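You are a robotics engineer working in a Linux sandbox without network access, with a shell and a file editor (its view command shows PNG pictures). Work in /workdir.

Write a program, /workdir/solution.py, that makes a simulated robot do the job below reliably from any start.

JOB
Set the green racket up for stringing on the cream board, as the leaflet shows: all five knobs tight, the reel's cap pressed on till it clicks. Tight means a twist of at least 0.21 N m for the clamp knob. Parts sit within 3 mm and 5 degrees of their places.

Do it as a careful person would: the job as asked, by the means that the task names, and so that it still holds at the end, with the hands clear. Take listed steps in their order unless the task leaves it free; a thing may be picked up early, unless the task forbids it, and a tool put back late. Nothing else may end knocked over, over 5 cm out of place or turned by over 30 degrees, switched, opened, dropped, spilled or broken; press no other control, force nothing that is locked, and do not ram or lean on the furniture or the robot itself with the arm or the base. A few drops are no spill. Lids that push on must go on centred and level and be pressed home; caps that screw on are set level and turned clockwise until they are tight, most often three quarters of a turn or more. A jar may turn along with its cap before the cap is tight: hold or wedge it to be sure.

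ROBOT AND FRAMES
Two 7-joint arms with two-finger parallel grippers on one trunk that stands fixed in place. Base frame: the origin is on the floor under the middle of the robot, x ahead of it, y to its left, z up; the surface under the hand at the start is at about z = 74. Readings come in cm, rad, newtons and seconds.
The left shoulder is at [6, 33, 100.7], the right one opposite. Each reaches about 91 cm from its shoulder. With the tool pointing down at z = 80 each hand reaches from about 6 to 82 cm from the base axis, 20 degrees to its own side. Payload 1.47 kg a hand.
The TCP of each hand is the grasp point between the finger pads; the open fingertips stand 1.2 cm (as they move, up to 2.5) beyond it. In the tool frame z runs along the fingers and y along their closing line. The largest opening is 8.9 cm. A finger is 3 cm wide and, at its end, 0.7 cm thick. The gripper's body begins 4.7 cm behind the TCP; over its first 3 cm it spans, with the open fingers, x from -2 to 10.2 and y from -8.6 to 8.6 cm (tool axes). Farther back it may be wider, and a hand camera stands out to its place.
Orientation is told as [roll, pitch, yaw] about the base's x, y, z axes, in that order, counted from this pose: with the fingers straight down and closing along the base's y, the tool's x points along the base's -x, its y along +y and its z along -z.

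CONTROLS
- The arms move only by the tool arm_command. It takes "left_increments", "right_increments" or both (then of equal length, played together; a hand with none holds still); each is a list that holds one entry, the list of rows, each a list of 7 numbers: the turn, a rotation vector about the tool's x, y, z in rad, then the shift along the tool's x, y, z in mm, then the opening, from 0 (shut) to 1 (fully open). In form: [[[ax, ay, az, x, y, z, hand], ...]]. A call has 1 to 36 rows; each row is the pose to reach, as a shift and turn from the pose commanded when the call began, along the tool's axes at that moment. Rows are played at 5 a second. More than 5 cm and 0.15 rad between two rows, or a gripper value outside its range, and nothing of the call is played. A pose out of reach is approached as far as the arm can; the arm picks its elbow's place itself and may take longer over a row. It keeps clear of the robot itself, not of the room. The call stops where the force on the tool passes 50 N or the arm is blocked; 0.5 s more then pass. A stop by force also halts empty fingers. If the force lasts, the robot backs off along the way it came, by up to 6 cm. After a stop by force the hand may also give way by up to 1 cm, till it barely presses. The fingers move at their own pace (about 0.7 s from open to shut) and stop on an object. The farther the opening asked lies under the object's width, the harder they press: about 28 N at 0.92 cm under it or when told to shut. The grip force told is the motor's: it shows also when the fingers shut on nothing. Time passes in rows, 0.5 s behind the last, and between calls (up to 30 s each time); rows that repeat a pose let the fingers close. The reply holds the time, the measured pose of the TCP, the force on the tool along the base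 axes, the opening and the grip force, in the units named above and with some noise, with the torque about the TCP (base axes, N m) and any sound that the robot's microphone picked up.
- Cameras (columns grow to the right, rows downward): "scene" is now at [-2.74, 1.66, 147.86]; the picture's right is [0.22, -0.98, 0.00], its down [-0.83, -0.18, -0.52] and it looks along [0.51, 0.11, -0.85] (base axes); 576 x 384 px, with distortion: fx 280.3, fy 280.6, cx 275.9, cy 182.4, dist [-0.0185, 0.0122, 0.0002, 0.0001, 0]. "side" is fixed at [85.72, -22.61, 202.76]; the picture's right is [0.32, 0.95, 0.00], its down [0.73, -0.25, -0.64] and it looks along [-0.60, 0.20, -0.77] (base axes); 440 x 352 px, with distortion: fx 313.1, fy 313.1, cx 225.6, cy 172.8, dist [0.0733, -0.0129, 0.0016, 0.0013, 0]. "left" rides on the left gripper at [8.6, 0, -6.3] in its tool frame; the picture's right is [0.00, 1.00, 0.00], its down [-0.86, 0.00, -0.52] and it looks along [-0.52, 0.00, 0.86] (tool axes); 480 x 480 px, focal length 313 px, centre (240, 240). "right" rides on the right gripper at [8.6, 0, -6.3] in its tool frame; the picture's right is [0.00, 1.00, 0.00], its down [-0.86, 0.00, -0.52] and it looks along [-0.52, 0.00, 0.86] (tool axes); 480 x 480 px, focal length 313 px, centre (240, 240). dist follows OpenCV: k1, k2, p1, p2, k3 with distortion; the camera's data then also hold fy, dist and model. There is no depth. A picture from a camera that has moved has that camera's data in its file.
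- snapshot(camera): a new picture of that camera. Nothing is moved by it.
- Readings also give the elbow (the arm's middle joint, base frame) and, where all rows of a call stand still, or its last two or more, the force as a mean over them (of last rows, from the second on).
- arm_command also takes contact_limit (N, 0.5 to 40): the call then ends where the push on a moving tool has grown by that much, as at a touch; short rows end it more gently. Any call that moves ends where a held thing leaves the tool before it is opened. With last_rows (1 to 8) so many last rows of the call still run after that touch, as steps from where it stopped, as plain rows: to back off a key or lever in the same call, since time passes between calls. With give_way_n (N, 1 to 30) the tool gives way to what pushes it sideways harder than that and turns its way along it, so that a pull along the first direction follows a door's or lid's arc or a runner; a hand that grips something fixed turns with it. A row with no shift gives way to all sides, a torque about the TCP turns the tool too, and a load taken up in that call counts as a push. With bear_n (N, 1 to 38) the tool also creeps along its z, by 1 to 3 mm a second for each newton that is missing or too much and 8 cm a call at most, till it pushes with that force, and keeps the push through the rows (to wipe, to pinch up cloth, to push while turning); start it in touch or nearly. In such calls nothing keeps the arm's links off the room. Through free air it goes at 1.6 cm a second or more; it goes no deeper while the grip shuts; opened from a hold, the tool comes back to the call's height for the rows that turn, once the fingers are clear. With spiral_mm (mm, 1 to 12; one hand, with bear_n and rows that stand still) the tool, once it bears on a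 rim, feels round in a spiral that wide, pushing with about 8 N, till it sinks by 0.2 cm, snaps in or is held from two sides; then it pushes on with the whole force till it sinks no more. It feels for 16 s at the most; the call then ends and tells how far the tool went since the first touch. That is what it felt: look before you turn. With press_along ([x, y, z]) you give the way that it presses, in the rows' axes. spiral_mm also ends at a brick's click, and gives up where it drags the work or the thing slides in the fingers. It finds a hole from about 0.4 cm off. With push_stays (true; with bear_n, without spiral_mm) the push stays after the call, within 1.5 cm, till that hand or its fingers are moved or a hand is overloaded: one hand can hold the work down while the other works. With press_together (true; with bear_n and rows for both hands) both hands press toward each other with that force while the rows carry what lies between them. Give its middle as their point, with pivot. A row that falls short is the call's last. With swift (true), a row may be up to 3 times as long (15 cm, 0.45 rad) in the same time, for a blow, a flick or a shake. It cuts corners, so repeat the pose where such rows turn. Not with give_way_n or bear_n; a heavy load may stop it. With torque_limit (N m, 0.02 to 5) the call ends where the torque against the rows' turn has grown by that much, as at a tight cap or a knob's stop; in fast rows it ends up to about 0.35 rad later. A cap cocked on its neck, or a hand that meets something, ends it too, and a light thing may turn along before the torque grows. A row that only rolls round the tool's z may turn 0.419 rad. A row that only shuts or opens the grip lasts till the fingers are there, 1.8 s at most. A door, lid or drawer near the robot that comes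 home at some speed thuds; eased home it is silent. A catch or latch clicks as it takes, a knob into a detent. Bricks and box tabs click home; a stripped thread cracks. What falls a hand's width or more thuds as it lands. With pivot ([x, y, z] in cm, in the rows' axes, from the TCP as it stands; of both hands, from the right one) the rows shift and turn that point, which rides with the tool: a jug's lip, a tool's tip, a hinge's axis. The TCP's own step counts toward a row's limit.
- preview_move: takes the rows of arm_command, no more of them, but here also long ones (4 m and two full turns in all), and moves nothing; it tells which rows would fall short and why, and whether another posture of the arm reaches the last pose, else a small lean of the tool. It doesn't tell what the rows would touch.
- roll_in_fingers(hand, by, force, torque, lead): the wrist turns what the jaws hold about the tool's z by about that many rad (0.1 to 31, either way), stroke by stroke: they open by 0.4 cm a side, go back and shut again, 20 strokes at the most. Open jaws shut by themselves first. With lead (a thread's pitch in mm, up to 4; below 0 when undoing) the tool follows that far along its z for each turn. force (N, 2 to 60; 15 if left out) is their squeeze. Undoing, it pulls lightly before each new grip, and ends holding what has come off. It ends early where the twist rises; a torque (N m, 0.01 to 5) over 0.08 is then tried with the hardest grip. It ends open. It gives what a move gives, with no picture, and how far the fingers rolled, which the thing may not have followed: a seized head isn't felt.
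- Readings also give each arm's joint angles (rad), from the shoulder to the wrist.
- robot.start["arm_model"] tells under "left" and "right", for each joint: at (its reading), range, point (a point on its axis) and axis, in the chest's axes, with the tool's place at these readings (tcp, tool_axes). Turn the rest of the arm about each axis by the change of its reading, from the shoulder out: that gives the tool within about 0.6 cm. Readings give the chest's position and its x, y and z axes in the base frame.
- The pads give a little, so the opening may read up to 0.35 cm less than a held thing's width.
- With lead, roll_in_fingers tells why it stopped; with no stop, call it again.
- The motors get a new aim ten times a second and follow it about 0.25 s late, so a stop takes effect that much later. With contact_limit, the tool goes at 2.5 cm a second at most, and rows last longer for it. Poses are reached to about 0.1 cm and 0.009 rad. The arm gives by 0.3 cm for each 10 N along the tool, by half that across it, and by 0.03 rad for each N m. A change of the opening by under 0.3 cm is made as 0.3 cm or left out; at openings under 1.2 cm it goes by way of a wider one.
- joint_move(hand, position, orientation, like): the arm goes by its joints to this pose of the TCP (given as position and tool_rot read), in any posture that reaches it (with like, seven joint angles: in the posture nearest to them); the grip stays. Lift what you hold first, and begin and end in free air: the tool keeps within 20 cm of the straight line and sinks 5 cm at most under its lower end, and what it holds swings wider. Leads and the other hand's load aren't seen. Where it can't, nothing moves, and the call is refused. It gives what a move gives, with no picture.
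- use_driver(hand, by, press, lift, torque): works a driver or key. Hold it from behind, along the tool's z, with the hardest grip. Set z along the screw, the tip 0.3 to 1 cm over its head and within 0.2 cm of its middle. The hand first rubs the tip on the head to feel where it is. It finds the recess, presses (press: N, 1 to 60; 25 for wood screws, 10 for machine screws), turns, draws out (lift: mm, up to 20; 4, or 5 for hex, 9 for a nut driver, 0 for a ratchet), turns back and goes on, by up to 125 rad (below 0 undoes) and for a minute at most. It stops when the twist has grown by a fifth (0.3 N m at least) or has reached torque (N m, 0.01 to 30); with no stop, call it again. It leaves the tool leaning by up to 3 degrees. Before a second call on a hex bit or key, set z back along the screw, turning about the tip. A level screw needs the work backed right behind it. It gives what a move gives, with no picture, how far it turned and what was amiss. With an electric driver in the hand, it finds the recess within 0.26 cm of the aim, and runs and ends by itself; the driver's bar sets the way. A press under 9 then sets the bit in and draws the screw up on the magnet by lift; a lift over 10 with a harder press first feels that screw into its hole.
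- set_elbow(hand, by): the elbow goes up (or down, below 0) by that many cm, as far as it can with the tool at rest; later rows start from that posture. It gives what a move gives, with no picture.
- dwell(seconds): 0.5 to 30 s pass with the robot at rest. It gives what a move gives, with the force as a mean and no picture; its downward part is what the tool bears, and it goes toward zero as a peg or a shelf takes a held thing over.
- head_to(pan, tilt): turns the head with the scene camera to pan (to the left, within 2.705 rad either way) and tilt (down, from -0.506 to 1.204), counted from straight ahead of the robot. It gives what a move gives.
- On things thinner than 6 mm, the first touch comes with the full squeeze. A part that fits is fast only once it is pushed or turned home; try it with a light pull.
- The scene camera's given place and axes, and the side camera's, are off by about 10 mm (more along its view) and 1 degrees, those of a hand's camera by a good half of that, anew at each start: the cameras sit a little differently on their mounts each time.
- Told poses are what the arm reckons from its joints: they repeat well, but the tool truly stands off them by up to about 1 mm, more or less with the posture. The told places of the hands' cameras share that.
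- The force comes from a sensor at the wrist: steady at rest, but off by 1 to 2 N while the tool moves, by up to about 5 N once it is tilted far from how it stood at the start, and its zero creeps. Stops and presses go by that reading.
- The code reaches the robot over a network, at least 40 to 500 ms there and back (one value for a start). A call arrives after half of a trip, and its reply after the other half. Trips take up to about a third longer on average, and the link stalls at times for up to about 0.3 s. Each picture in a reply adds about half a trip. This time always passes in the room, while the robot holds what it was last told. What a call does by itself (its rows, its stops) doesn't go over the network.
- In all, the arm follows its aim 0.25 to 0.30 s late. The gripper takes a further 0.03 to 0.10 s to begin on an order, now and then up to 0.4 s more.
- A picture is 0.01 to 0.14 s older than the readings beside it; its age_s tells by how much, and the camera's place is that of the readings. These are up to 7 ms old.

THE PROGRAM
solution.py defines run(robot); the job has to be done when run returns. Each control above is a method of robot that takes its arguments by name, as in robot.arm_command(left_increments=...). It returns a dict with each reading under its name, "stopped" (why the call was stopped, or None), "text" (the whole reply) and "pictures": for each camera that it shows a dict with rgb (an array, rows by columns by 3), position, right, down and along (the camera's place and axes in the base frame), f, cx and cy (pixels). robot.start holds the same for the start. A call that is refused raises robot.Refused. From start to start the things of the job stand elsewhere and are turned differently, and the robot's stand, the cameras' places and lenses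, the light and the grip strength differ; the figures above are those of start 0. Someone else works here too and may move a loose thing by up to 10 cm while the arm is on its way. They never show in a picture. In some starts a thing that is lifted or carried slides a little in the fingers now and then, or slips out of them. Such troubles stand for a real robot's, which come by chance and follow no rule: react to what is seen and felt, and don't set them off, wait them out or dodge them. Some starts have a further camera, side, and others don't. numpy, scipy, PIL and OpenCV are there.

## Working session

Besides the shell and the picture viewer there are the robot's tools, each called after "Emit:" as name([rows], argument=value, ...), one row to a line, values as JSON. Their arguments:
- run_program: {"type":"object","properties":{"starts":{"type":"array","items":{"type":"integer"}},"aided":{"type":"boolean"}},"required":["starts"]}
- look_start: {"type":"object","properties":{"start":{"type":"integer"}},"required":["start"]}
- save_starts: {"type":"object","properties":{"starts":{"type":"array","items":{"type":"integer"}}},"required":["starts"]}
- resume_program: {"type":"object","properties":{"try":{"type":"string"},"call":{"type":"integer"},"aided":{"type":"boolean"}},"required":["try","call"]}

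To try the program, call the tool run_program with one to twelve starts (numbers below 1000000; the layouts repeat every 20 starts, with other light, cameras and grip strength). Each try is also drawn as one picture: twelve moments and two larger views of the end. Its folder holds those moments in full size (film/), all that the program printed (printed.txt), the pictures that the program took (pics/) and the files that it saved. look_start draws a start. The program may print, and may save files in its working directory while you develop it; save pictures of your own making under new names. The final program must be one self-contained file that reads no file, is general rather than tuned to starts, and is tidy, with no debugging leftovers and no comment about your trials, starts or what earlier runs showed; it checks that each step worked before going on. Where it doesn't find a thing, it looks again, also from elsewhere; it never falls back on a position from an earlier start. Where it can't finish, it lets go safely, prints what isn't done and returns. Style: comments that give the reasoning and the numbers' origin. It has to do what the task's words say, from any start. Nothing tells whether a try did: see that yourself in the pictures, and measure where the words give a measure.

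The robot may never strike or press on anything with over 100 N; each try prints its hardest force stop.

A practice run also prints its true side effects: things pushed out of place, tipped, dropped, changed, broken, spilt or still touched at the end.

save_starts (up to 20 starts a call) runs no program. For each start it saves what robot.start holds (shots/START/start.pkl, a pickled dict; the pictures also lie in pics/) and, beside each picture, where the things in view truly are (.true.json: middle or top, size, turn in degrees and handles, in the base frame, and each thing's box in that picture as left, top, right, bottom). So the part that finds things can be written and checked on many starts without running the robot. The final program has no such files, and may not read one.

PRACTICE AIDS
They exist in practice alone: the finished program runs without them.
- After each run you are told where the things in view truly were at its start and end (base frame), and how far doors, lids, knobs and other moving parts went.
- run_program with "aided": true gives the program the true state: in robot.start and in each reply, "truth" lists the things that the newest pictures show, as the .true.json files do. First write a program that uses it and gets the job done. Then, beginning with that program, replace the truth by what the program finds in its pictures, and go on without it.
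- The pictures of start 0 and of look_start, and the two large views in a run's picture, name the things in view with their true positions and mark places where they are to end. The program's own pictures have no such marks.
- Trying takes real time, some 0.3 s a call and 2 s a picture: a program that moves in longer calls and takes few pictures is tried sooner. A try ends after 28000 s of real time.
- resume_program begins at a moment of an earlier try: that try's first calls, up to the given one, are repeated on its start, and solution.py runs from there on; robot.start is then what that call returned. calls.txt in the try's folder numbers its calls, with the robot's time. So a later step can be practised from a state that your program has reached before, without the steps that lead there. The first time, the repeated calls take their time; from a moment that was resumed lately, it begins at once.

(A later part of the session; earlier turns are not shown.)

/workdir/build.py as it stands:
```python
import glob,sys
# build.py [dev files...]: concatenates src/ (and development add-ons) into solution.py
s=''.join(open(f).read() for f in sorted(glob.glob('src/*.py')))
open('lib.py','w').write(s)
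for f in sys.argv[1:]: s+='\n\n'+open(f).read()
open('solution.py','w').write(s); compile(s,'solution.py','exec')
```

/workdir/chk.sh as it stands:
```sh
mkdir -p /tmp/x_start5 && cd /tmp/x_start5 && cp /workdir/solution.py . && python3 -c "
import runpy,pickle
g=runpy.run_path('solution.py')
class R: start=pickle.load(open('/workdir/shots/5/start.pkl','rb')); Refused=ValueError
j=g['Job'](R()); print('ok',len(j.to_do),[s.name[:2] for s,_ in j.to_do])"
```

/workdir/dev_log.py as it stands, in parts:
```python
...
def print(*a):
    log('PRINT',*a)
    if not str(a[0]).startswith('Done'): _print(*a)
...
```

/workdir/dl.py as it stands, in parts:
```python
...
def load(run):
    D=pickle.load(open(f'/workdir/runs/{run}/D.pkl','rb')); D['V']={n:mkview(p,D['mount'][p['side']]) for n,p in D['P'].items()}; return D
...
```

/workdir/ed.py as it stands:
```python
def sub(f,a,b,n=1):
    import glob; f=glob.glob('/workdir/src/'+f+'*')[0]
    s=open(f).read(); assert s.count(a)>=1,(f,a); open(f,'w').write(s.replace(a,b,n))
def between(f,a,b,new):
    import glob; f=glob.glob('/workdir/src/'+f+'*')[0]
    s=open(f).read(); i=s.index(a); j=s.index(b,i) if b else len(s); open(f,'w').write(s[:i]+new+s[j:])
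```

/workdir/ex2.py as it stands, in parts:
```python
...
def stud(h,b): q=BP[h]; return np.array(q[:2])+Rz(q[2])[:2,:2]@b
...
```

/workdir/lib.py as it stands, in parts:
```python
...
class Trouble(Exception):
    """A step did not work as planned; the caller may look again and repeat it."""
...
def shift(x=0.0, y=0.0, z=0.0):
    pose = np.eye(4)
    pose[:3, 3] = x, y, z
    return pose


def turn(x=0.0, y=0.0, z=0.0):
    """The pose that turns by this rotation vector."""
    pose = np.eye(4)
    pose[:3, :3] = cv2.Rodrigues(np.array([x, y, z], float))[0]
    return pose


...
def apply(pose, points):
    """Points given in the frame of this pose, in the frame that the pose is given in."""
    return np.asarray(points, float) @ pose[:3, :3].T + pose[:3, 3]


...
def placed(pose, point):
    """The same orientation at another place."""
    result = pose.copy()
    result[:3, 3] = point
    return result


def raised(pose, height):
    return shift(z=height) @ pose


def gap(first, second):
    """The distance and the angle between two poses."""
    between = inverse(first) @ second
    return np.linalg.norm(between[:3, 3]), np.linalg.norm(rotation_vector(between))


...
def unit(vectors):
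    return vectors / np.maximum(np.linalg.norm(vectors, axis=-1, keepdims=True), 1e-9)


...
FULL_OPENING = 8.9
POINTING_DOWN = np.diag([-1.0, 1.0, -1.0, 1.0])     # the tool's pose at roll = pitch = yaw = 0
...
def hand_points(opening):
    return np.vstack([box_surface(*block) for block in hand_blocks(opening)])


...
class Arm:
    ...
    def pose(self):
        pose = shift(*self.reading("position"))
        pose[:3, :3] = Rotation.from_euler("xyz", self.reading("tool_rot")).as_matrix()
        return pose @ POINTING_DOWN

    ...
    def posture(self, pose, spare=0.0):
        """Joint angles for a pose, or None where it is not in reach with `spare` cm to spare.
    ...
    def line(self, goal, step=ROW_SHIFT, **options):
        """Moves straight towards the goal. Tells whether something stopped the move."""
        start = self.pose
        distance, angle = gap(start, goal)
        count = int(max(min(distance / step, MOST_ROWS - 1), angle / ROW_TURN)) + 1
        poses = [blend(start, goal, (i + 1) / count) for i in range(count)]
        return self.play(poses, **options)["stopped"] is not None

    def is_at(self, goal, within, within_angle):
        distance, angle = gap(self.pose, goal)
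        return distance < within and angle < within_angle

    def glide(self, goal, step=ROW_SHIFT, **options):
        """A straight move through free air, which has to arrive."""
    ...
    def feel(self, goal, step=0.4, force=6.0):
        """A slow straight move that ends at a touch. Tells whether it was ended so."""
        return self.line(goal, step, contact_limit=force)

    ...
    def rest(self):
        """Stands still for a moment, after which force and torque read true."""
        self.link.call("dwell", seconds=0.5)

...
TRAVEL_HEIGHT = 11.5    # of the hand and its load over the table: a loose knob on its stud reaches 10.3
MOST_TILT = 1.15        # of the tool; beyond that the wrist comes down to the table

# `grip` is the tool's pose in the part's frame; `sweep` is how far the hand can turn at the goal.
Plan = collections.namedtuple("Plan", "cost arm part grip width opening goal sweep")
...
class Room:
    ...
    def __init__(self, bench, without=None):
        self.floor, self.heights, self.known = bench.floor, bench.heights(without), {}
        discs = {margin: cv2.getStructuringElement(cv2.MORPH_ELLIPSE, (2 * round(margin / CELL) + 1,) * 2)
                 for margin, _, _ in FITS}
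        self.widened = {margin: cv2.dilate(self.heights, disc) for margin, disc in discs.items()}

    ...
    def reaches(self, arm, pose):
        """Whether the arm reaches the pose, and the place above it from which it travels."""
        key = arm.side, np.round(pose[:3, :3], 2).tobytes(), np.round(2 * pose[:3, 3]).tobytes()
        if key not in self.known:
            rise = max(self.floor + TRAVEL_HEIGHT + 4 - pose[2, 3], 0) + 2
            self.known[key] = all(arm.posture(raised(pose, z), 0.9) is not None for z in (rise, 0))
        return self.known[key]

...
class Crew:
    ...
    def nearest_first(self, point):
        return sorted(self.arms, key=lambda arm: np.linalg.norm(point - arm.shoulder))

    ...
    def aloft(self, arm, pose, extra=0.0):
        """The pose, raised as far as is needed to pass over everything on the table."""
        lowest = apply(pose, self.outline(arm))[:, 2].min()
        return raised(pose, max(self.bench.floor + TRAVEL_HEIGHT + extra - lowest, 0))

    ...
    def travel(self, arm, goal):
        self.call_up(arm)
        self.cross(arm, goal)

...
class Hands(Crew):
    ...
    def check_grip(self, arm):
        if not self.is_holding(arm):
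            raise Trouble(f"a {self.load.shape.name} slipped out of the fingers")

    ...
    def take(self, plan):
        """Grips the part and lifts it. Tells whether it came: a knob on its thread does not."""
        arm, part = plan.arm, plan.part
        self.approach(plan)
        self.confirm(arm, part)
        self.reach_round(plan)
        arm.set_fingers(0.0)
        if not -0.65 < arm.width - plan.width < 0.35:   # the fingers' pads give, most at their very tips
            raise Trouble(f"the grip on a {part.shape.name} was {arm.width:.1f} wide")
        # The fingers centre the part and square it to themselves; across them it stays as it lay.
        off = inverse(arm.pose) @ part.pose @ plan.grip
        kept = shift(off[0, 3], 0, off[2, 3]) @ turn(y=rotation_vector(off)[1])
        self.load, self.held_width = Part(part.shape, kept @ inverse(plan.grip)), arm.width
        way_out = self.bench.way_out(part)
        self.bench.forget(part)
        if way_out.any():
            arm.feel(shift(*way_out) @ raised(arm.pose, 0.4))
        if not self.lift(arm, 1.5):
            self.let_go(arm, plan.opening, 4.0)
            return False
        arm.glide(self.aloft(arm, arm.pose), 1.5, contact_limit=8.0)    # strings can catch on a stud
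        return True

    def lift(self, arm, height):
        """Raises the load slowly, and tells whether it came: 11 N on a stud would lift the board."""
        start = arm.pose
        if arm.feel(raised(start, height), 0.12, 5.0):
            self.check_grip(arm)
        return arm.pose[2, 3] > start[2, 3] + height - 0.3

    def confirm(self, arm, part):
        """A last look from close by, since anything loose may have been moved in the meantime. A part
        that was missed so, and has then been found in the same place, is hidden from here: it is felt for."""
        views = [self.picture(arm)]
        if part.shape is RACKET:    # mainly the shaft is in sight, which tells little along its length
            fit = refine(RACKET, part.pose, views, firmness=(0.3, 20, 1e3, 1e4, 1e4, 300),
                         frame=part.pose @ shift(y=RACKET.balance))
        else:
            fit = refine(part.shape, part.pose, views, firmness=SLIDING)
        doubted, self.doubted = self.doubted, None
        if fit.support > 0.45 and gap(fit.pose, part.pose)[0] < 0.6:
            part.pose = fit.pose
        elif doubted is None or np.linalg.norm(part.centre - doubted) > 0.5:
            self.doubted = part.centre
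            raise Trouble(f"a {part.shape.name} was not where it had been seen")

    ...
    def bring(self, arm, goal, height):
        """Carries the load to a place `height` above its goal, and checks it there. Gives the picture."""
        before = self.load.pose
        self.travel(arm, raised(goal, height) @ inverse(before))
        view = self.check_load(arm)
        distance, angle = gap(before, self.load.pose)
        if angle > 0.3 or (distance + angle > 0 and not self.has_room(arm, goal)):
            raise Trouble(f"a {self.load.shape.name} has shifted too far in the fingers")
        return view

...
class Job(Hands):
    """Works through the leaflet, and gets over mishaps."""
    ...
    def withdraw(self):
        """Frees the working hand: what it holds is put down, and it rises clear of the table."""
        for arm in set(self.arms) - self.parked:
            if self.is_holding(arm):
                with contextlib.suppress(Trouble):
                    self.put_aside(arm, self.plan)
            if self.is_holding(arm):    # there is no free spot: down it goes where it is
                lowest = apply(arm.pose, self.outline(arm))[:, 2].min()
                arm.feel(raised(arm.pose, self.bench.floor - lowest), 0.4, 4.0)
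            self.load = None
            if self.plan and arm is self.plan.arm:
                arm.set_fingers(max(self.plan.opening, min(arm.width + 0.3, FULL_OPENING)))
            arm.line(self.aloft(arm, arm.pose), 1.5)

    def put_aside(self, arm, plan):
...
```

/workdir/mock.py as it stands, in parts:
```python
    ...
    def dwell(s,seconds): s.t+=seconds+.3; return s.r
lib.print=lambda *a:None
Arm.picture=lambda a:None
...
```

Emit:
run_program(starts=[501], aided=true)

```text
start 501: the program ran to its end; ended at 193 s after 106 calls; force stops 0; side effects: none; picture: runs/028_start501/film.png
truly, at the start (base frame, cm): stringing board middle [60.6, 13.1, 78.3], turned -87.0 degrees; part-strung racket middle [79.1, -3.6, 77.1], turned -90.0 degrees; frame post middle [63.3, -19.1, 77.1], turned -90.0 degrees; clamp pad middle [48.4, -16.3, 75.2], turned 178.0 degrees; frame post middle [63.3, -24.9, 77.1], turned -90.0 degrees; clamp pad middle [53.6, -45.0, 74.5], turned 27.0 degrees; frame post middle [63.3, -30.7, 77.1], turned -90.0 degrees; clamp pad middle [51.3, -21.9, 75.3], turned 71.0 degrees; frame post middle [63.3, -36.5, 77.1], turned -90.0 degrees; clamp pad middle [48.8, -28.8, 75.3], turned -38.0 degrees; shaft saddle middle [81.3, 61.5, 77.0], turned 66.0 degrees; shaft bar middle [77.5, 53.0, 75.4], turned -90.0 degrees; string reel middle [72.7, 45.5, 76.3], turned -176.0 degrees; brake ring middle [57.3, 54.4, 74.4], turned -107.0 degrees; clamp knob middle [57.5, -19.1, 75.7], turned 90.0 degrees; clamp knob middle [57.5, -24.9, 75.7], turned 90.0 degrees
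truly, at the end (base frame, cm): stringing board middle [60.6, 13.1, 78.3], turned -87.0 degrees; part-strung racket middle [79.1, -3.6, 77.1], turned -90.0 degrees; frame post middle [63.3, -19.1, 77.1], turned -90.0 degrees; frame post middle [63.3, -24.9, 77.1], turned -90.0 degrees; clamp pad middle [53.6, -45.0, 74.5], turned 27.0 degrees; frame post middle [63.3, -30.7, 77.1], turned -90.0 degrees; frame post middle [63.3, -36.5, 77.1], turned -90.0 degrees; clamp pad middle [48.8, -28.8, 75.3], turned -38.0 degrees; shaft saddle middle [81.3, 61.5, 77.0], turned 66.0 degrees; shaft bar middle [77.5, 53.0, 75.4], turned -90.0 degrees; string reel middle [72.7, 45.5, 76.3], turned -176.0 degrees; clamp knob middle [57.5, -30.7, 75.7], turned 90.0 degrees; clamp knob middle [57.5, -36.5, 75.7], turned 90.0 degrees; clamp knob middle [57.3, 48.4, 74.9], turned -130.0 degrees; spindle cap middle [78.9, 37.0, 74.9], turned -71.0 degrees
```

```bash
cd /workdir && cat runs/028_start501/out.txt | cut -c1-420
```

```text
left [-0.83 -0.5  -0.02  2.27 -0.01  1.37 -0.84] [ -0.39  26.18 129.01]
0.0 0.0 travel joint_move was refused: it found no way there; nothing moved [29.99 20.48 92.6 ] clock: 9.1|left_position: [28.01, 58.0, 104.99]|left_tool_rot: [0.003, -0.002, -3.141]|left_ft_force: [0.1, -0.2, 0.3]|left_torque: [0.03, 0.01, -0.01]|left_grip_width: 8.88|left_grip_force: 0.0|left_joint angles: [-0.826, -0.496, -0.019, 2.267, -0.007, 1.374, -0.841]|left_elbow: [-0.39, 26.18, 129.
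0.0 0.0 rise 0.84 4.99 [ 1.32  0.38 -0.16  1.52 -0.04  1.22 -1.97] [ 10.81 -17.92 125.91] 
0.0 0.79 rise 0.96 4.94 [ 1.23  0.56  0.03  1.53 -0.01  1.05 -2.66] [ 12.49 -14.09 122.79] 
0.0 1.57 rise 1.05 5.01 [ 1.27  0.55 -0.02  1.54  0.01  1.05  2.82] [ 11.99 -14.09 122.9 ] 
0.0 2.36 rise 0.99 4.91 [ 1.26  0.55 -0.01  1.53 -0.    1.05  2.05] [ 12.1  -14.08 122.9 ] 
0.0 3.14 rise 0.87 5.09 [ 1.24  0.56  0.02  1.52 -0.01  1.06  1.26] [ 12.4  -14.11 122.8 ] 
0.0 3.93 rise 0.94 5.01 [ 1.22  0.56  0.04  1.52 -0.03  1.06  0.49] [ 12.6  -14.09 122.72] 
0.0 4.71 rise 0.89 4.97 [ 1.22  0.56  0.05  1.52 -0.03  1.06 -0.29] [ 12.71 -14.2  122.8 ] 
0.0 5.5 rise 0.9 5.0 [ 1.21  0.56  0.05  1.53 -0.03  1.06 -1.08] [ 12.71 -14.19 122.8 ] 
0.13 0.0 travel joint_move was refused: it found no way there; nothing moved [25.01 25.04 87.69] clock: 74.0|left_position: [28.01, 58.0, 104.99]|left_tool_rot: [0.003, -0.002, -3.14]|left_ft_force: [-0.1, 0.1, 0.1]|left_torque: [0.0, -0.02, -0.01]|left_grip_width: 8.88|left_grip_force: 0.1|left_joint angles: [-0.826, -0.496, -0.019, 2.267, -0.007, 1.374, -0.841]|left_elbow: [-0.39, 26.18, 129.
0.13 0.0 rise 0.78 0.76 [ 1.17  0.56  0.1   1.51 -0.03  1.09 -1.28] [ 13.4  -14.4  122.72] clock: 77.7|left_position: [28.01, 58.0, 104.99]|left_tool_rot: [0.003, -0.002, -3.14]|left_ft_force: [0.0, 0.2, -0.1]|left_torque: [-0.02, 0.0, -0.01]|left_grip_width: 8.88|left_grip_force: 0.0|left_joint angles: [-0.826, -0.496, -0.019, 2.267, -0.007, 1.374,
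   aside [28.95 21.07 88.48]
0.13 0.79 rise 0.93 4.99 [ 1.18  0.66  0.08  1.34  0.01  1.25 -2.69] [ 14.11 -12.41 120.6 ] 
0.13 1.57 rise 0.86 5.06 [ 1.29  0.66 -0.03  1.33 -0.02  1.27  2.84] [ 12.28 -11.7  120.51] 
0.13 2.36 rise 0.95 4.9 [ 1.29  0.61  0.01  1.43 -0.12  1.18  2.13] [ 11.79 -12.59 121.6 ] 
0.13 3.14 rise 0.9 5.03 [ 1.29  0.53  0.01  1.58 -0.15  1.    1.38] [ 11.32 -14.5  123.41] 
0.13 3.93 rise 0.9 5.01 [ 1.23  0.47  0.04  1.7  -0.11  0.86  0.56] [ 11.69 -16.   124.4 ] 
0.13 4.71 rise 0.98 5.0 [ 1.22  0.47  0.03  1.7   0.04  0.85 -0.35] [ 12.1  -16.09 124.41] 
0.13 5.5 rise 1.07 4.99 [ 1.17  0.52  0.06  1.62  0.11  0.96 -1.2 ] [ 13.12 -15.39 123.59] 
-0.13 0.0 travel no clear way was found for the right arm [24.93 25.06 87.9 ] clock: 135.6|left_position: [28.01, 58.0, 104.99]|left_tool_rot: [0.005, -0.002, -3.14]|left_ft_force: [0.0, -0.1, -0.2]|left_torque: [0.02, -0.01, -0.01]|left_grip_width: 8.88|left_grip_force: 0.1|left_joint angles: [-0.826, -0.496, -0.021, 2.267, -0.007, 1.374, -0.841]|left_elbow: [-0.39, 26.18, 1
-0.13 0.0 rise 1.0 5.02 [ 1.16  0.46  0.07  1.55  0.1   1.08 -1.18] [ 12.78 -16.51 124.61] 
-0.13 0.79 rise 1.03 4.96 [ 1.25  0.47  0.02  1.7  -0.1   0.86 -2.59] [ 11.51 -15.9  124.39] 
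-0.13 1.57 travel joint_move was refused: it found no way there; nothing moved [24.97 24.72 89.11] clock: 149.3|left_position: [28.01, 58.0, 104.99]|left_tool_rot: [0.003, -0.002, -3.141]|left_ft_force: [0.3, 0.0, -0.4]|left_torque: [0.0, 0.04, 0.0]|left_grip_width: 8.88|left_grip_force: 0.0|left_joint angles: [-0.826, -0.496, -0.021, 2.267, -0.007, 1.374, -0.841]|left_elbow: [-0.39, 26.18, 129.0
-0.13 1.57 rise 1.08 4.92 [ 1.23  0.4   0.05  1.62 -0.1   1.01 -2.25] [ 11.19 -17.61 125.72] 
-0.13 2.36 rise 1.0 5.05 [ 1.23  0.52 -0.01  1.61  0.15  0.97  1.92] [ 12.41 -15.09 123.61] 
-0.13 3.14 rise 0.97 5.06 [1.2  0.59 0.02 1.46 0.12 1.13 1.16] [ 13.5  -13.59 121.99] 
-0.13 3.93 rise 0.92 5.0 [1.21 0.66 0.03 1.34 0.03 1.26 0.44] [ 13.61 -12.2  120.6 ] 
-0.13 4.71 rise 0.91 5.08 [ 1.26  0.66  0.01  1.33 -0.04  1.27 -0.29] [ 12.68 -11.89 120.5 ] 
-0.13 5.5 travel no clear way was found for the right arm [25.01 25.19 88.11] clock: 187.9|left_position: [28.01, 58.0, 104.99]|left_tool_rot: [0.003, -0.002, -3.14]|left_ft_force: [-0.1, 0.3, -0.3]|left_torque: [-0.05, -0.03, -0.02]|left_grip_width: 8.88|left_grip_force: 0.0|left_joint angles: [-0.826, -0.496, -0.021, 2.267, -0.009, 1.374, -0.84]|left_elbow: [-0.39, 26.18, 1
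-0.13 5.5 rise 0.96 1.86 [ 1.26  0.65  0.01  1.3  -0.04  1.31 -0.29] [ 12.69 -12.21 120.88] clock: 191.7|left_position: [28.01, 58.0, 104.99]|left_tool_rot: [0.005, -0.002, -3.14]|left_ft_force: [0.2, 0.0, 0.1]|left_torque: [0.0, 0.02, -0.02]|left_grip_width: 8.88|left_grip_force: 0.1|left_joint angles: [-0.826, -0.496, -0.021, 2.267, -0.007, 1.374, 
   aside [28.97 21.15 90.06]
```

```bash
cd /workdir && cat > dev_z.py <<'E'
np.set_printoptions(precision=1,suppress=True,linewidth=200)
def run(robot):
    j=Job(robot); L,R=j.arms; out=open('out.txt','w')
    def say(*a): print(*a,file=out,flush=True)
    first=True
    for arm,other in (R,L),(L,L):
      S=other.shoulder
      for az in (-1.0,-0.4,0.3):
        way=np.array([np.cos(az),np.sin(az),0])
        for dyaw in 0,np.pi/2,np.pi:
          for z in 82,88,95:
            T=placed(turn(z=az+dyaw)@POINTING_DOWN,np.r_[(S+way*30)[:2],z])
            if arm.posture(T,0.3) is None: say(arm.side,az,round(dyaw,1),z,'no posture'); continue
            try: j.travel(arm,T)
            except Trouble as t: say(arm.side,az,round(dyaw,1),z,'travel',t); continue
            G=shift(*-way*17)@T
            arm.line(G,2.0); arm.rest()
            P=apply(arm.pose,hand_points(8.9))-S; d=np.linalg.norm(P,axis=1); k=d.argmin(); h=np.hypot(*P[:,:2].T)
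            say(arm.side,az,round(dyaw,1),z,'tcp r',np.hypot(*(arm.pose[:3,3]-S)[:2]).round(1),'dz',(arm.pose[2,3]-z).round(1),'ang',round(gap(arm.pose,G)[1],2),'min3d',d[k].round(1),P[k],'minh',h.min().round(1),'at z',P[h.argmin(),2].round(1))
            arm.line(T,3.0)
E
python3 build.py dev_z.py
```

```text
(no output)
```

Emit:
run_program(starts=[501], aided=true)

```text
start 501: the program ran to its end; ended at 271 s after 156 calls; force stops 0; side effects: none; picture: runs/029_start501/film.png
truly, at the start (base frame, cm): stringing board middle [60.6, 13.1, 78.3], turned -87.0 degrees; part-strung racket middle [79.1, -3.6, 77.1], turned -90.0 degrees; frame post middle [63.3, -19.1, 77.1], turned -90.0 degrees; clamp pad middle [48.4, -16.3, 75.2], turned 178.0 degrees; frame post middle [63.3, -24.9, 77.1], turned -90.0 degrees; clamp pad middle [53.6, -45.0, 74.5], turned 27.0 degrees; frame post middle [63.3, -30.7, 77.1], turned -90.0 degrees; clamp pad middle [51.3, -21.9, 75.3], turned 71.0 degrees; frame post middle [63.3, -36.5, 77.1], turned -90.0 degrees; clamp pad middle [48.8, -28.8, 75.3], turned -38.0 degrees; shaft saddle middle [81.3, 61.5, 77.0], turned 66.0 degrees; shaft bar middle [77.5, 53.0, 75.4], turned -90.0 degrees; string reel middle [72.7, 45.5, 76.3], turned -176.0 degrees; brake ring middle [57.3, 54.4, 74.4], turned -107.0 degrees; clamp knob middle [57.5, -19.1, 75.7], turned 90.0 degrees; clamp knob middle [57.5, -24.9, 75.7], turned 90.0 degrees
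truly, at the end (base frame, cm): stringing board middle [60.6, 13.1, 78.3], turned -87.0 degrees; part-strung racket middle [79.1, -3.6, 77.1], turned -90.0 degrees; frame post middle [63.3, -19.1, 77.1], turned -90.0 degrees; clamp pad middle [48.4, -16.3, 75.2], turned 178.0 degrees; frame post middle [63.3, -24.9, 77.1], turned -90.0 degrees; clamp pad middle [53.6, -45.0, 74.5], turned 27.0 degrees; frame post middle [63.3, -30.7, 77.1], turned -90.0 degrees; clamp pad middle [51.3, -21.9, 75.3], turned 71.0 degrees; frame post middle [63.3, -36.5, 77.1], turned -90.0 degrees; clamp pad middle [48.8, -28.8, 75.3], turned -38.0 degrees; shaft saddle middle [81.3, 61.5, 77.0], turned 66.0 degrees; shaft bar middle [77.5, 53.0, 75.4], turned -90.0 degrees; string reel middle [72.7, 45.5, 76.3], turned -176.0 degrees; clamp knob middle [57.5, -19.1, 75.7], turned 90.0 degrees; clamp knob middle [57.5, -24.9, 75.7], turned 90.0 degrees; clamp knob middle [57.5, -30.7, 75.7], turned 90.0 degrees
```

```bash
cd /workdir && cat runs/029_start501/out.txt | cut -c1-150
```

```text
right -1.0 0 82 tcp r 18.1 dz 0.1 ang 0.0 min3d 11.4 [ 3.8 -6.  -9. ] minh 7.1 at z -9.0
right -1.0 0 88 tcp r 22.8 dz -0.0 ang 0.0 min3d 12.2 [ 6.3 -9.9 -3.1] minh 11.8 at z -3.1
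right -1.0 0 95 tcp r 25.2 dz -0.0 ang 0.0 min3d 14.2 [  7.6 -12.   -0.1] minh 14.2 at z 4.0
right -1.0 1.6 82 tcp r 18.2 dz -0.0 ang 0.0 min3d 13.4 [  6.4 -11.7  -0.1] minh 9.5 at z -11.2
right -1.0 1.6 88 tcp r 18.4 dz -0.0 ang 0.01 min3d 11.0 [ 5.2 -8.3 -5.2] minh 9.8 at z -8.7
right -1.0 1.6 95 tcp r 22.7 dz 0.0 ang 0.0 min3d 14.0 [  7.6 -11.7  -0.3] minh 14.0 at z -1.7
right -1.0 3.1 82 tcp r 18.2 dz 0.0 ang 0.0 min3d 13.5 [  8.1 -10.8   0. ] minh 12.4 at z -10.4
right -1.0 3.1 88 tcp r 19.1 dz -0.0 ang 0.0 min3d 13.3 [  7.4 -11.   -0.7] minh 13.3 at z -0.7
right -1.0 3.1 95 tcp r 20.2 dz -0.0 ang 0.0 min3d 14.5 [  8.  -11.9   2.5] minh 14.3 at z 6.3
right -0.4 0 82 tcp r 17.2 dz 0.0 ang 0.0 min3d 10.9 [ 5.7 -2.5 -8.9] minh 6.2 at z -13.0
right -0.4 0 88 tcp r 22.3 dz 0.0 ang 0.0 min3d 11.7 [10.4 -4.4 -3. ] minh 11.3 at z -7.1
right -0.4 0 95 tcp r 23.0 dz 0.0 ang 0.0 min3d 12.0 [11.1 -4.6 -0.1] minh 12.0 at z 4.0
right -0.4 1.6 82 no posture
right -0.4 1.6 88 no posture
right -0.4 1.6 95 no posture
right -0.4 3.1 82 tcp r 17.3 dz -0.0 ang 0.01 min3d 12.5 [11.8 -4.  -0. ] minh 11.4 at z -6.7
right -0.4 3.1 88 tcp r 18.7 dz 0.0 ang 0.0 min3d 12.8 [11.9 -4.7 -0.7] minh 12.8 at z -0.7
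right -0.4 3.1 95 tcp r 18.2 dz -0.0 ang 0.0 min3d 12.5 [11.4 -4.5  2.5] minh 12.3 at z 2.5
right 0.3 0 82 no posture
right 0.3 0 88 no posture
right 0.3 0 95 no posture
right 0.3 1.6 82 no posture
right 0.3 1.6 88 no posture
right 0.3 1.6 95 no posture
right 0.3 3.1 82 no posture
right 0.3 3.1 88 no posture
right 0.3 3.1 95 no posture
left -1.0 0 82 no posture
left -1.0 0 88 no posture
left -1.0 0 95 no posture
left -1.0 1.6 82 tcp r 15.3 dz 0.1 ang 0.01 min3d 10.6 [ 6.5 -8.4  0.1] minh 6.6 at z -14.6
left -1.0 1.6 88 tcp r 15.4 dz 0.0 ang 0.0 min3d 8.5 [ 3.7 -5.7 -5.1] minh 6.8 at z -8.7
left -1.0 1.6 95 tcp r 15.6 dz 0.0 ang 0.0 min3d 6.9 [ 3.7 -5.8 -0.3] minh 6.9 at z 1.8
left -1.0 3.1 82 tcp r 15.4 dz 0.1 ang 0.0 min3d 10.7 [ 6.5 -8.5  0.1] minh 9.5 at z -10.4
left -1.0 3.1 88 tcp r 13.0 dz -0.0 ang 0.01 min3d 7.2 [ 4.1 -5.9 -0.7] minh 7.2 at z -4.5
left -1.0 3.1 95 tcp r 13.0 dz -0.1 ang 0.0 min3d 7.5 [ 3.6 -6.2  2.4] minh 7.1 at z 2.4
left -0.4 0 82 no posture
left -0.4 0 88 no posture
left -0.4 0 95 no posture
left -0.4 1.6 82 tcp r 15.5 dz 0.0 ang 0.0 min3d 10.7 [10.1 -3.3 -0. ] minh 6.7 at z -11.2
left -0.4 1.6 88 tcp r 15.6 dz 0.0 ang 0.0 min3d 8.6 [ 6.3 -2.7 -5.2] minh 6.9 at z -5.2
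left -0.4 1.6 95 tcp r 15.7 dz 0.0 ang 0.0 min3d 6.9 [ 6.4 -2.7 -0.3] minh 6.9 at z 1.8
left -0.4 3.1 82 tcp r 15.4 dz 0.0 ang 0.0 min3d 10.7 [10.2 -3.3  0. ] minh 9.5 at z -10.5
left -0.4 3.1 88 tcp r 13.0 dz -0.0 ang 0.01 min3d 7.1 [ 6.6 -2.5 -0.7] minh 7.1 at z -0.7
left -0.4 3.1 95 tcp r 12.9 dz -0.0 ang 0.01 min3d 7.5 [ 6.6 -2.5  2.5] minh 7.1 at z 2.5
left 0.3 0 82 no posture
left 0.3 0 88 no posture
left 0.3 0 95 no posture
left 0.3 1.6 82 tcp r 15.5 dz 0.1 ang 0.0 min3d 10.8 [10.   4.1  0. ] minh 6.8 at z -11.1
left 0.3 1.6 88 tcp r 15.5 dz 0.0 ang 0.01 min3d 8.6 [ 6.5  1.9 -5.2] minh 6.8 at z -5.2
left 0.3 1.6 95 tcp r 15.6 dz 0.0 ang 0.01 min3d 7.0 [ 6.7  2.  -0.3] minh 7.0 at z -1.7
left 0.3 3.1 82 tcp r 15.3 dz 0.1 ang 0.0 min3d 10.6 [10.3  2.2  0.1] minh 9.4 at z -6.6
left 0.3 3.1 88 tcp r 13.0 dz -0.0 ang 0.01 min3d 7.1 [ 6.7  2.4 -0.7] minh 7.1 at z -0.7
left 0.3 3.1 95 tcp r 13.0 dz -0.0 ang 0.01 min3d 7.6 [6.9 1.9 2.5] minh 7.1 at z 2.5
```

```bash
cd /workdir && cat > e12.py <<'E'
from ed import *
sub('60',"""MOST_TILT = 1.15        # of the tool; beyond that the wrist comes down to the table
""","""MOST_TILT = 1.15        # of the tool; beyond that the wrist comes down to the table
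SHOULDER_BERTH = 14.6   # the robot keeps a hand up to 14.5 away from the other arm's shoulder
""")
sub('60',"""        self.floor, self.heights, self.known = bench.floor, bench.heights(without), {}
""","""        self.floor, self.shoulders, self.known = bench.floor, bench.shoulders, {}
        heights = bench.heights(without)
""")
sub('60',"cv2.dilate(self.heights, disc)","cv2.dilate(heights, disc)")
sub('60',"""            self.known[key] = all(arm.posture(raised(pose, z), 0.9) is not None for z in (rise, 0))
""","""            other = next(shoulder for shoulder in self.shoulders if shoulder is not arm.shoulder)
            nearest = apply(pose, hand_points(FULL_OPENING)[::5]) - other
            nearest[:, 2] += np.clip(-nearest[:, 2], 0, rise)       # of each point, on its way up
            self.known[key] = (np.linalg.norm(nearest, axis=1).min() > SHOULDER_BERTH
                               and all(arm.posture(raised(pose, z), 0.9) is not None for z in (rise, 0)))
""")
sub('80',"""        arm.glide(self.aloft(arm, arm.pose), 1.5, contact_limit=8.0)    # strings can catch on a stud
        return True
""","""        self.hoist(arm)
        return True
""")
between('80',"    def lift(self, arm, height):","    def confirm(self",'''    def lift(self, arm, height):
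        """Raises the load slowly, and tells whether it came: 11 N on a stud would lift the board."""
        start = arm.pose
        if not arm.feel(raised(start, height), 0.12, 5.0):
            return True
        self.check_grip(arm)
        return arm.pose[2, 3] > start[2, 3] + height - 0.3

    def hoist(self, arm):
        """Raises the load to the height for travel, by feel: the racket's strings can catch on a stud."""
        if arm.feel(self.aloft(arm, arm.pose), 1.5, 8.0):
            self.check_grip(arm)
            raise Trouble(f"a {self.load.shape.name} caught on something")

''')
sub('90',"""        arm.glide(self.aloft(arm, arm.pose), 1.5, contact_limit=8.0)
        part, room""","""        self.hoist(arm)
        part, room""")
sub('90',"""            arm.line(self.aloft(arm, arm.pose), 1.5)
""","""            above = self.aloft(arm, arm.pose)
            arm.line(above, 1.5)
            if not arm.is_at(above, 1.0, 0.1):      # under a shoulder the robot does not let it rise
                outward = (above[:3, 3] - self.nearest_first(above[:3, 3])[0].shoulder) * (1, 1, 0)
                arm.feel(shift(*5 * unit(outward)) @ above)
""")
E
python3 e12.py && grep -n "def between" -A8 ed.py && grep -n "room.heights\|\.heights\b" src/* | grep -v "self.heights(\|bench.heights(\|def " ; sed -n '/def lift/,/def confirm/p' src/80*; python3 build.py; export OMP_NUM_THREADS=1; (python3 mock.py 7 0 3 9 16 > o1.txt 2>&1 & python3 mock.py 4 6 13 18 19 > o2.txt 2>&1; wait); cat o1.txt o2.txt
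```

```text
4:def between(f,a,b,new):
5-    import glob; f=glob.glob('/workdir/src/'+f+'*')[0]
6-    s=open(f).read(); i=s.index(a); j=s.index(b,i) if b else len(s); open(f,'w').write(s[:i]+new+s[j:])
    def lift(self, arm, height):
        """Raises the load slowly, and tells whether it came: 11 N on a stud would lift the board."""
        start = arm.pose
        if not arm.feel(raised(start, height), 0.12, 5.0):
            return True
        self.check_grip(arm)
        return arm.pose[2, 3] > start[2, 3] + height - 0.3

    def hoist(self, arm):
        """Raises the load to the height for travel, by feel: the racket's strings can catch on a stud."""
        if arm.feel(self.aloft(arm, arm.pose), 1.5, 8.0):
            self.check_grip(arm)
            raise Trouble(f"a {self.load.shape.name} caught on something")

    def confirm(self, arm, part):
7 1484s cpu56  | poL0.7 poL0.7 poL1.2 poL0.7 saL0.5 raL0.0 baL0.2 paL0.0 paL0.0 paL1.0 paL0.0 knL0.0 SL0.5/5.5 knL0.0 SL0.0/5.5 knL0.5 SL1.2/2.4 knL0.0 SL0.5/5.5 knL0.0 ~ SL0.5/5.5 reL0.2 riL0.2 caL1.1
0 1492s cpu51  | poL0.7 poL0.7 poL0.7 po>R3.7 poR0.7 ~ saL0.5 ca>L0.0 raL0.0 ~ baL0.2 paL0.2 paL0.0 paL0.2 paR0.0 knL0.0 SL0.0/5.5 knL0.0 SL0.0/5.5 knL0.0 SL0.0/5.5 knL0.0 SL0.0/5.5 knL0.0 SL0.0/5.5 reL0.2 riL0.0 caL1.3
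3 1514s cpu32  | poL0.7 poL0.7 poL0.7 poL0.7 saL0.5 ~ re>L0.3 raL0.0 baL0.3 paL0.0 paR0.0 paR0.0 paR2.0 knR0.0 SR0.0/5.5 knR0.0 SR0.0/5.5 knR0.0 SR0.0/5.5 knR0.0 SR0.0/5.5 kn>L1.5 knL0.0 SL0.5/5.5 reL0.2 riL0.2 caL0.9
9 1502s cpu48 unreachable row [ 55.1  32.8 100.7] approach | poL0.7 poL1.2 poL0.7 poL1.2 saL0.5 raL0.0 baL0.2 paL0.2 paL0.0 paR0.0 pa>R2.1 paR0.2 knL0.0 SL0.0/5.5 knL0.0 SL0.0/5.5 knL0.0 SL0.0/5.5 knL0.0 SL0.0/5.5 kn>R3.3t0.3 knL0.0 SL0.5/5.5 reL0.7 riL0.0 caL0.5
16 1573s cpu49  | poL0.7 poL0.7 poL0.7 po>R3.5 poR0.7 ~ saL0.5 ca>L0.0 raL0.0 baL0.2 paL0.0 paL0.2 paR0.0 paR2.0 knL0.0 SL0.0/5.5 knL0.0 SL0.5/5.5 knL0.0 SL0.0/5.5 knL0.2 SL0.5/5.5 knL2.0 SL0.0/5.5 reL0.2 riL0.0 caL1.0
4 1624s cpu45  | poL0.7 poL0.7 poL1.1 poL1.2 saL0.5 re>L0.0 raL0.0 baL0.2 paL0.0 paL0.0 paL0.0 paL1.0 knL0.0 SL0.0/5.5 knL0.0 SL0.0/5.5 knL0.0 SL0.5/5.5 knL0.0 SL0.5/5.5 knL0.0 SL0.5/5.5 reL0.2 riL0.0 caL0.9
6 1496s cpu45  | poL0.7 poL0.7 poL0.7 poL1.1 saL0.5 ~ ca>L0.0 raL0.0 ~ baL0.2 paL0.2 paL0.2 paR0.0 paR0.0 knL0.0 SL0.0/5.5 knL0.0 SL0.0/5.5 knL0.0 SL0.5/5.5 knL0.0 SL0.0/5.5 kn>R3.0t0.3 knL0.5 SL0.0/5.5 reL0.2 riL0.0 caL1.1
13 1446s cpu33  | poL0.7 poR0.7 poR0.7 poR0.7 saL0.5 re>L0.0 raL0.0 ~ baL0.2 paL0.0 paL0.0 paR0.0 paR0.0 knL0.7 SL0.0/5.5 knL0.5 SL0.5/5.5 knL0.0 SL0.0/5.5 knL0.0 SL0.5/5.5 knL0.0 SL0.0/5.5 reL0.2 riL0.0 caL1.1
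18 1479s cpu44  | poL0.7 poL0.7 poL1.1 poL0.9 saL0.5 re>L0.3 ca>L0.0 raL0.0 ~ baL0.2 paL0.0 paL0.0 paL0.0 paR0.0 knR0.0 SR0.0/5.5 knL0.0 SL0.0/5.5 knL0.0 SL0.0/5.5 knL0.0 SL0.0/5.5 knL0.0 SL0.0/5.5 reL0.7 riL0.2 caL1.3
19 1819s cpu33  | poL2.2 poR1.7 poR0.7 poR0.7 saL4.6 ~ ca>L0.0 raR1.3 baL1.7 paL1.6 paR1.2 paR0.0 pa>R2.2 paR0.0 knL0.8 knL0.5 SL1.2/1.8 knR1.0 SR1.0/1.6 knL1.0 SL0.5/5.5 knR0.0 SR0.0/5.5 knL1.9 SL0.5/5.5 reL0.2 riL1.0 caL0.5
```

```bash
cd /workdir && export OMP_NUM_THREADS=1; sed -i 's/^lib.print=lambda \*a:None/lib.print=lambda *a:print("   ",*a)/' mock.py; (python3 mock.py 19 2 > o1.txt 2>&1 & python3 mock.py 10 5 8 > o2.txt 2>&1; wait); cat o1.txt o2.txt
```

```text
    Trying again, since a knob has shifted too far in the fingers.
19 1819s cpu39  | poL2.2 poR1.7 poR0.7 poR0.7 saL4.6 ~ ca>L0.0 raR1.3 baL1.7 paL1.6 paR1.2 paR0.0 pa>R2.2 paR0.0 knL0.8 knL0.5 SL1.2/1.8 knR1.0 SR1.0/1.6 knL1.0 SL0.5/5.5 knR0.0 SR0.0/5.5 knL1.9 SL0.5/5.5 reL0.2 riL1.0 caL0.5
2 1445s cpu42  | poL0.7 poR0.7 poR0.7 poR0.7 saL0.5 ri>L0.0 raL0.0 baL0.2 paL0.0 paL0.2 paR0.0 paL1.7 knL0.0 SL0.0/5.5 knR0.0 SR0.0/5.5 knR0.0 SR0.0/5.5 knR0.0 SR0.0/5.5 knL0.0 SL0.0/5.5 reL0.2 riL0.0 caL1.3
10 1613s cpu47  | poL0.7 poL1.2 poL0.7 poR0.7 saL0.5 kn>L0.0 raL0.0 baL0.2 paL0.0 paL1.7 paL0.0 paL0.0 knL0.0 SL0.5/5.5 knR0.2 SR0.0/5.5 knR0.0 SR0.5/5.5 knR0.0 SR0.0/5.5 knL0.0 ~ SL0.0/5.5 reL0.2 riL0.5 caL1.1
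5 1599s cpu56  | poR0.7 poR0.7 poR0.7 poR1.7 saL0.9 re>L0.0 ca>L0.0 raR0.0 baL0.2 paL0.0 paL0.3 paR0.0 paR1.5 knR0.0 SR0.0/5.5 knR0.0 SR0.0/5.5 knR0.0 SR0.0/5.5 kn>R2.2 knR0.0 SR0.0/5.5 kn>L3.8 knL0.0 SL0.0/5.5 reL0.2 riL0.9 caL0.9
8 1457s cpu66  | poL0.7 poL0.7 poL0.7 poL0.7 saL2.7 ~ kn>L0.0 re>L0.0 raL0.0 baL0.2 paL0.2 paL0.0 paL0.2 paR0.0 knL0.0 SL0.5/5.5 knL0.0 SL0.5/5.5 knL0.0 SL0.0/5.5 knL0.0 SL0.5/5.5 knL0.0 SL0.0/5.5 reL0.2 riL0.0 caL1.1
```

```bash
cd /workdir && python3 - <<'E'
from ed import *
sub('80',"(distance + angle > 0 and not","(distance + angle > 0.01 and not")
E
python3 build.py dev_log.py && bash chk.sh
```

```text
ok 19 ['po', 'po', 'po', 'po', 'sa', 'ra', 'ba', 'pa', 'pa', 'pa', 'pa', 'kn', 'kn', 'kn', 'kn', 'kn', 're', 'ri', 'ca']
```

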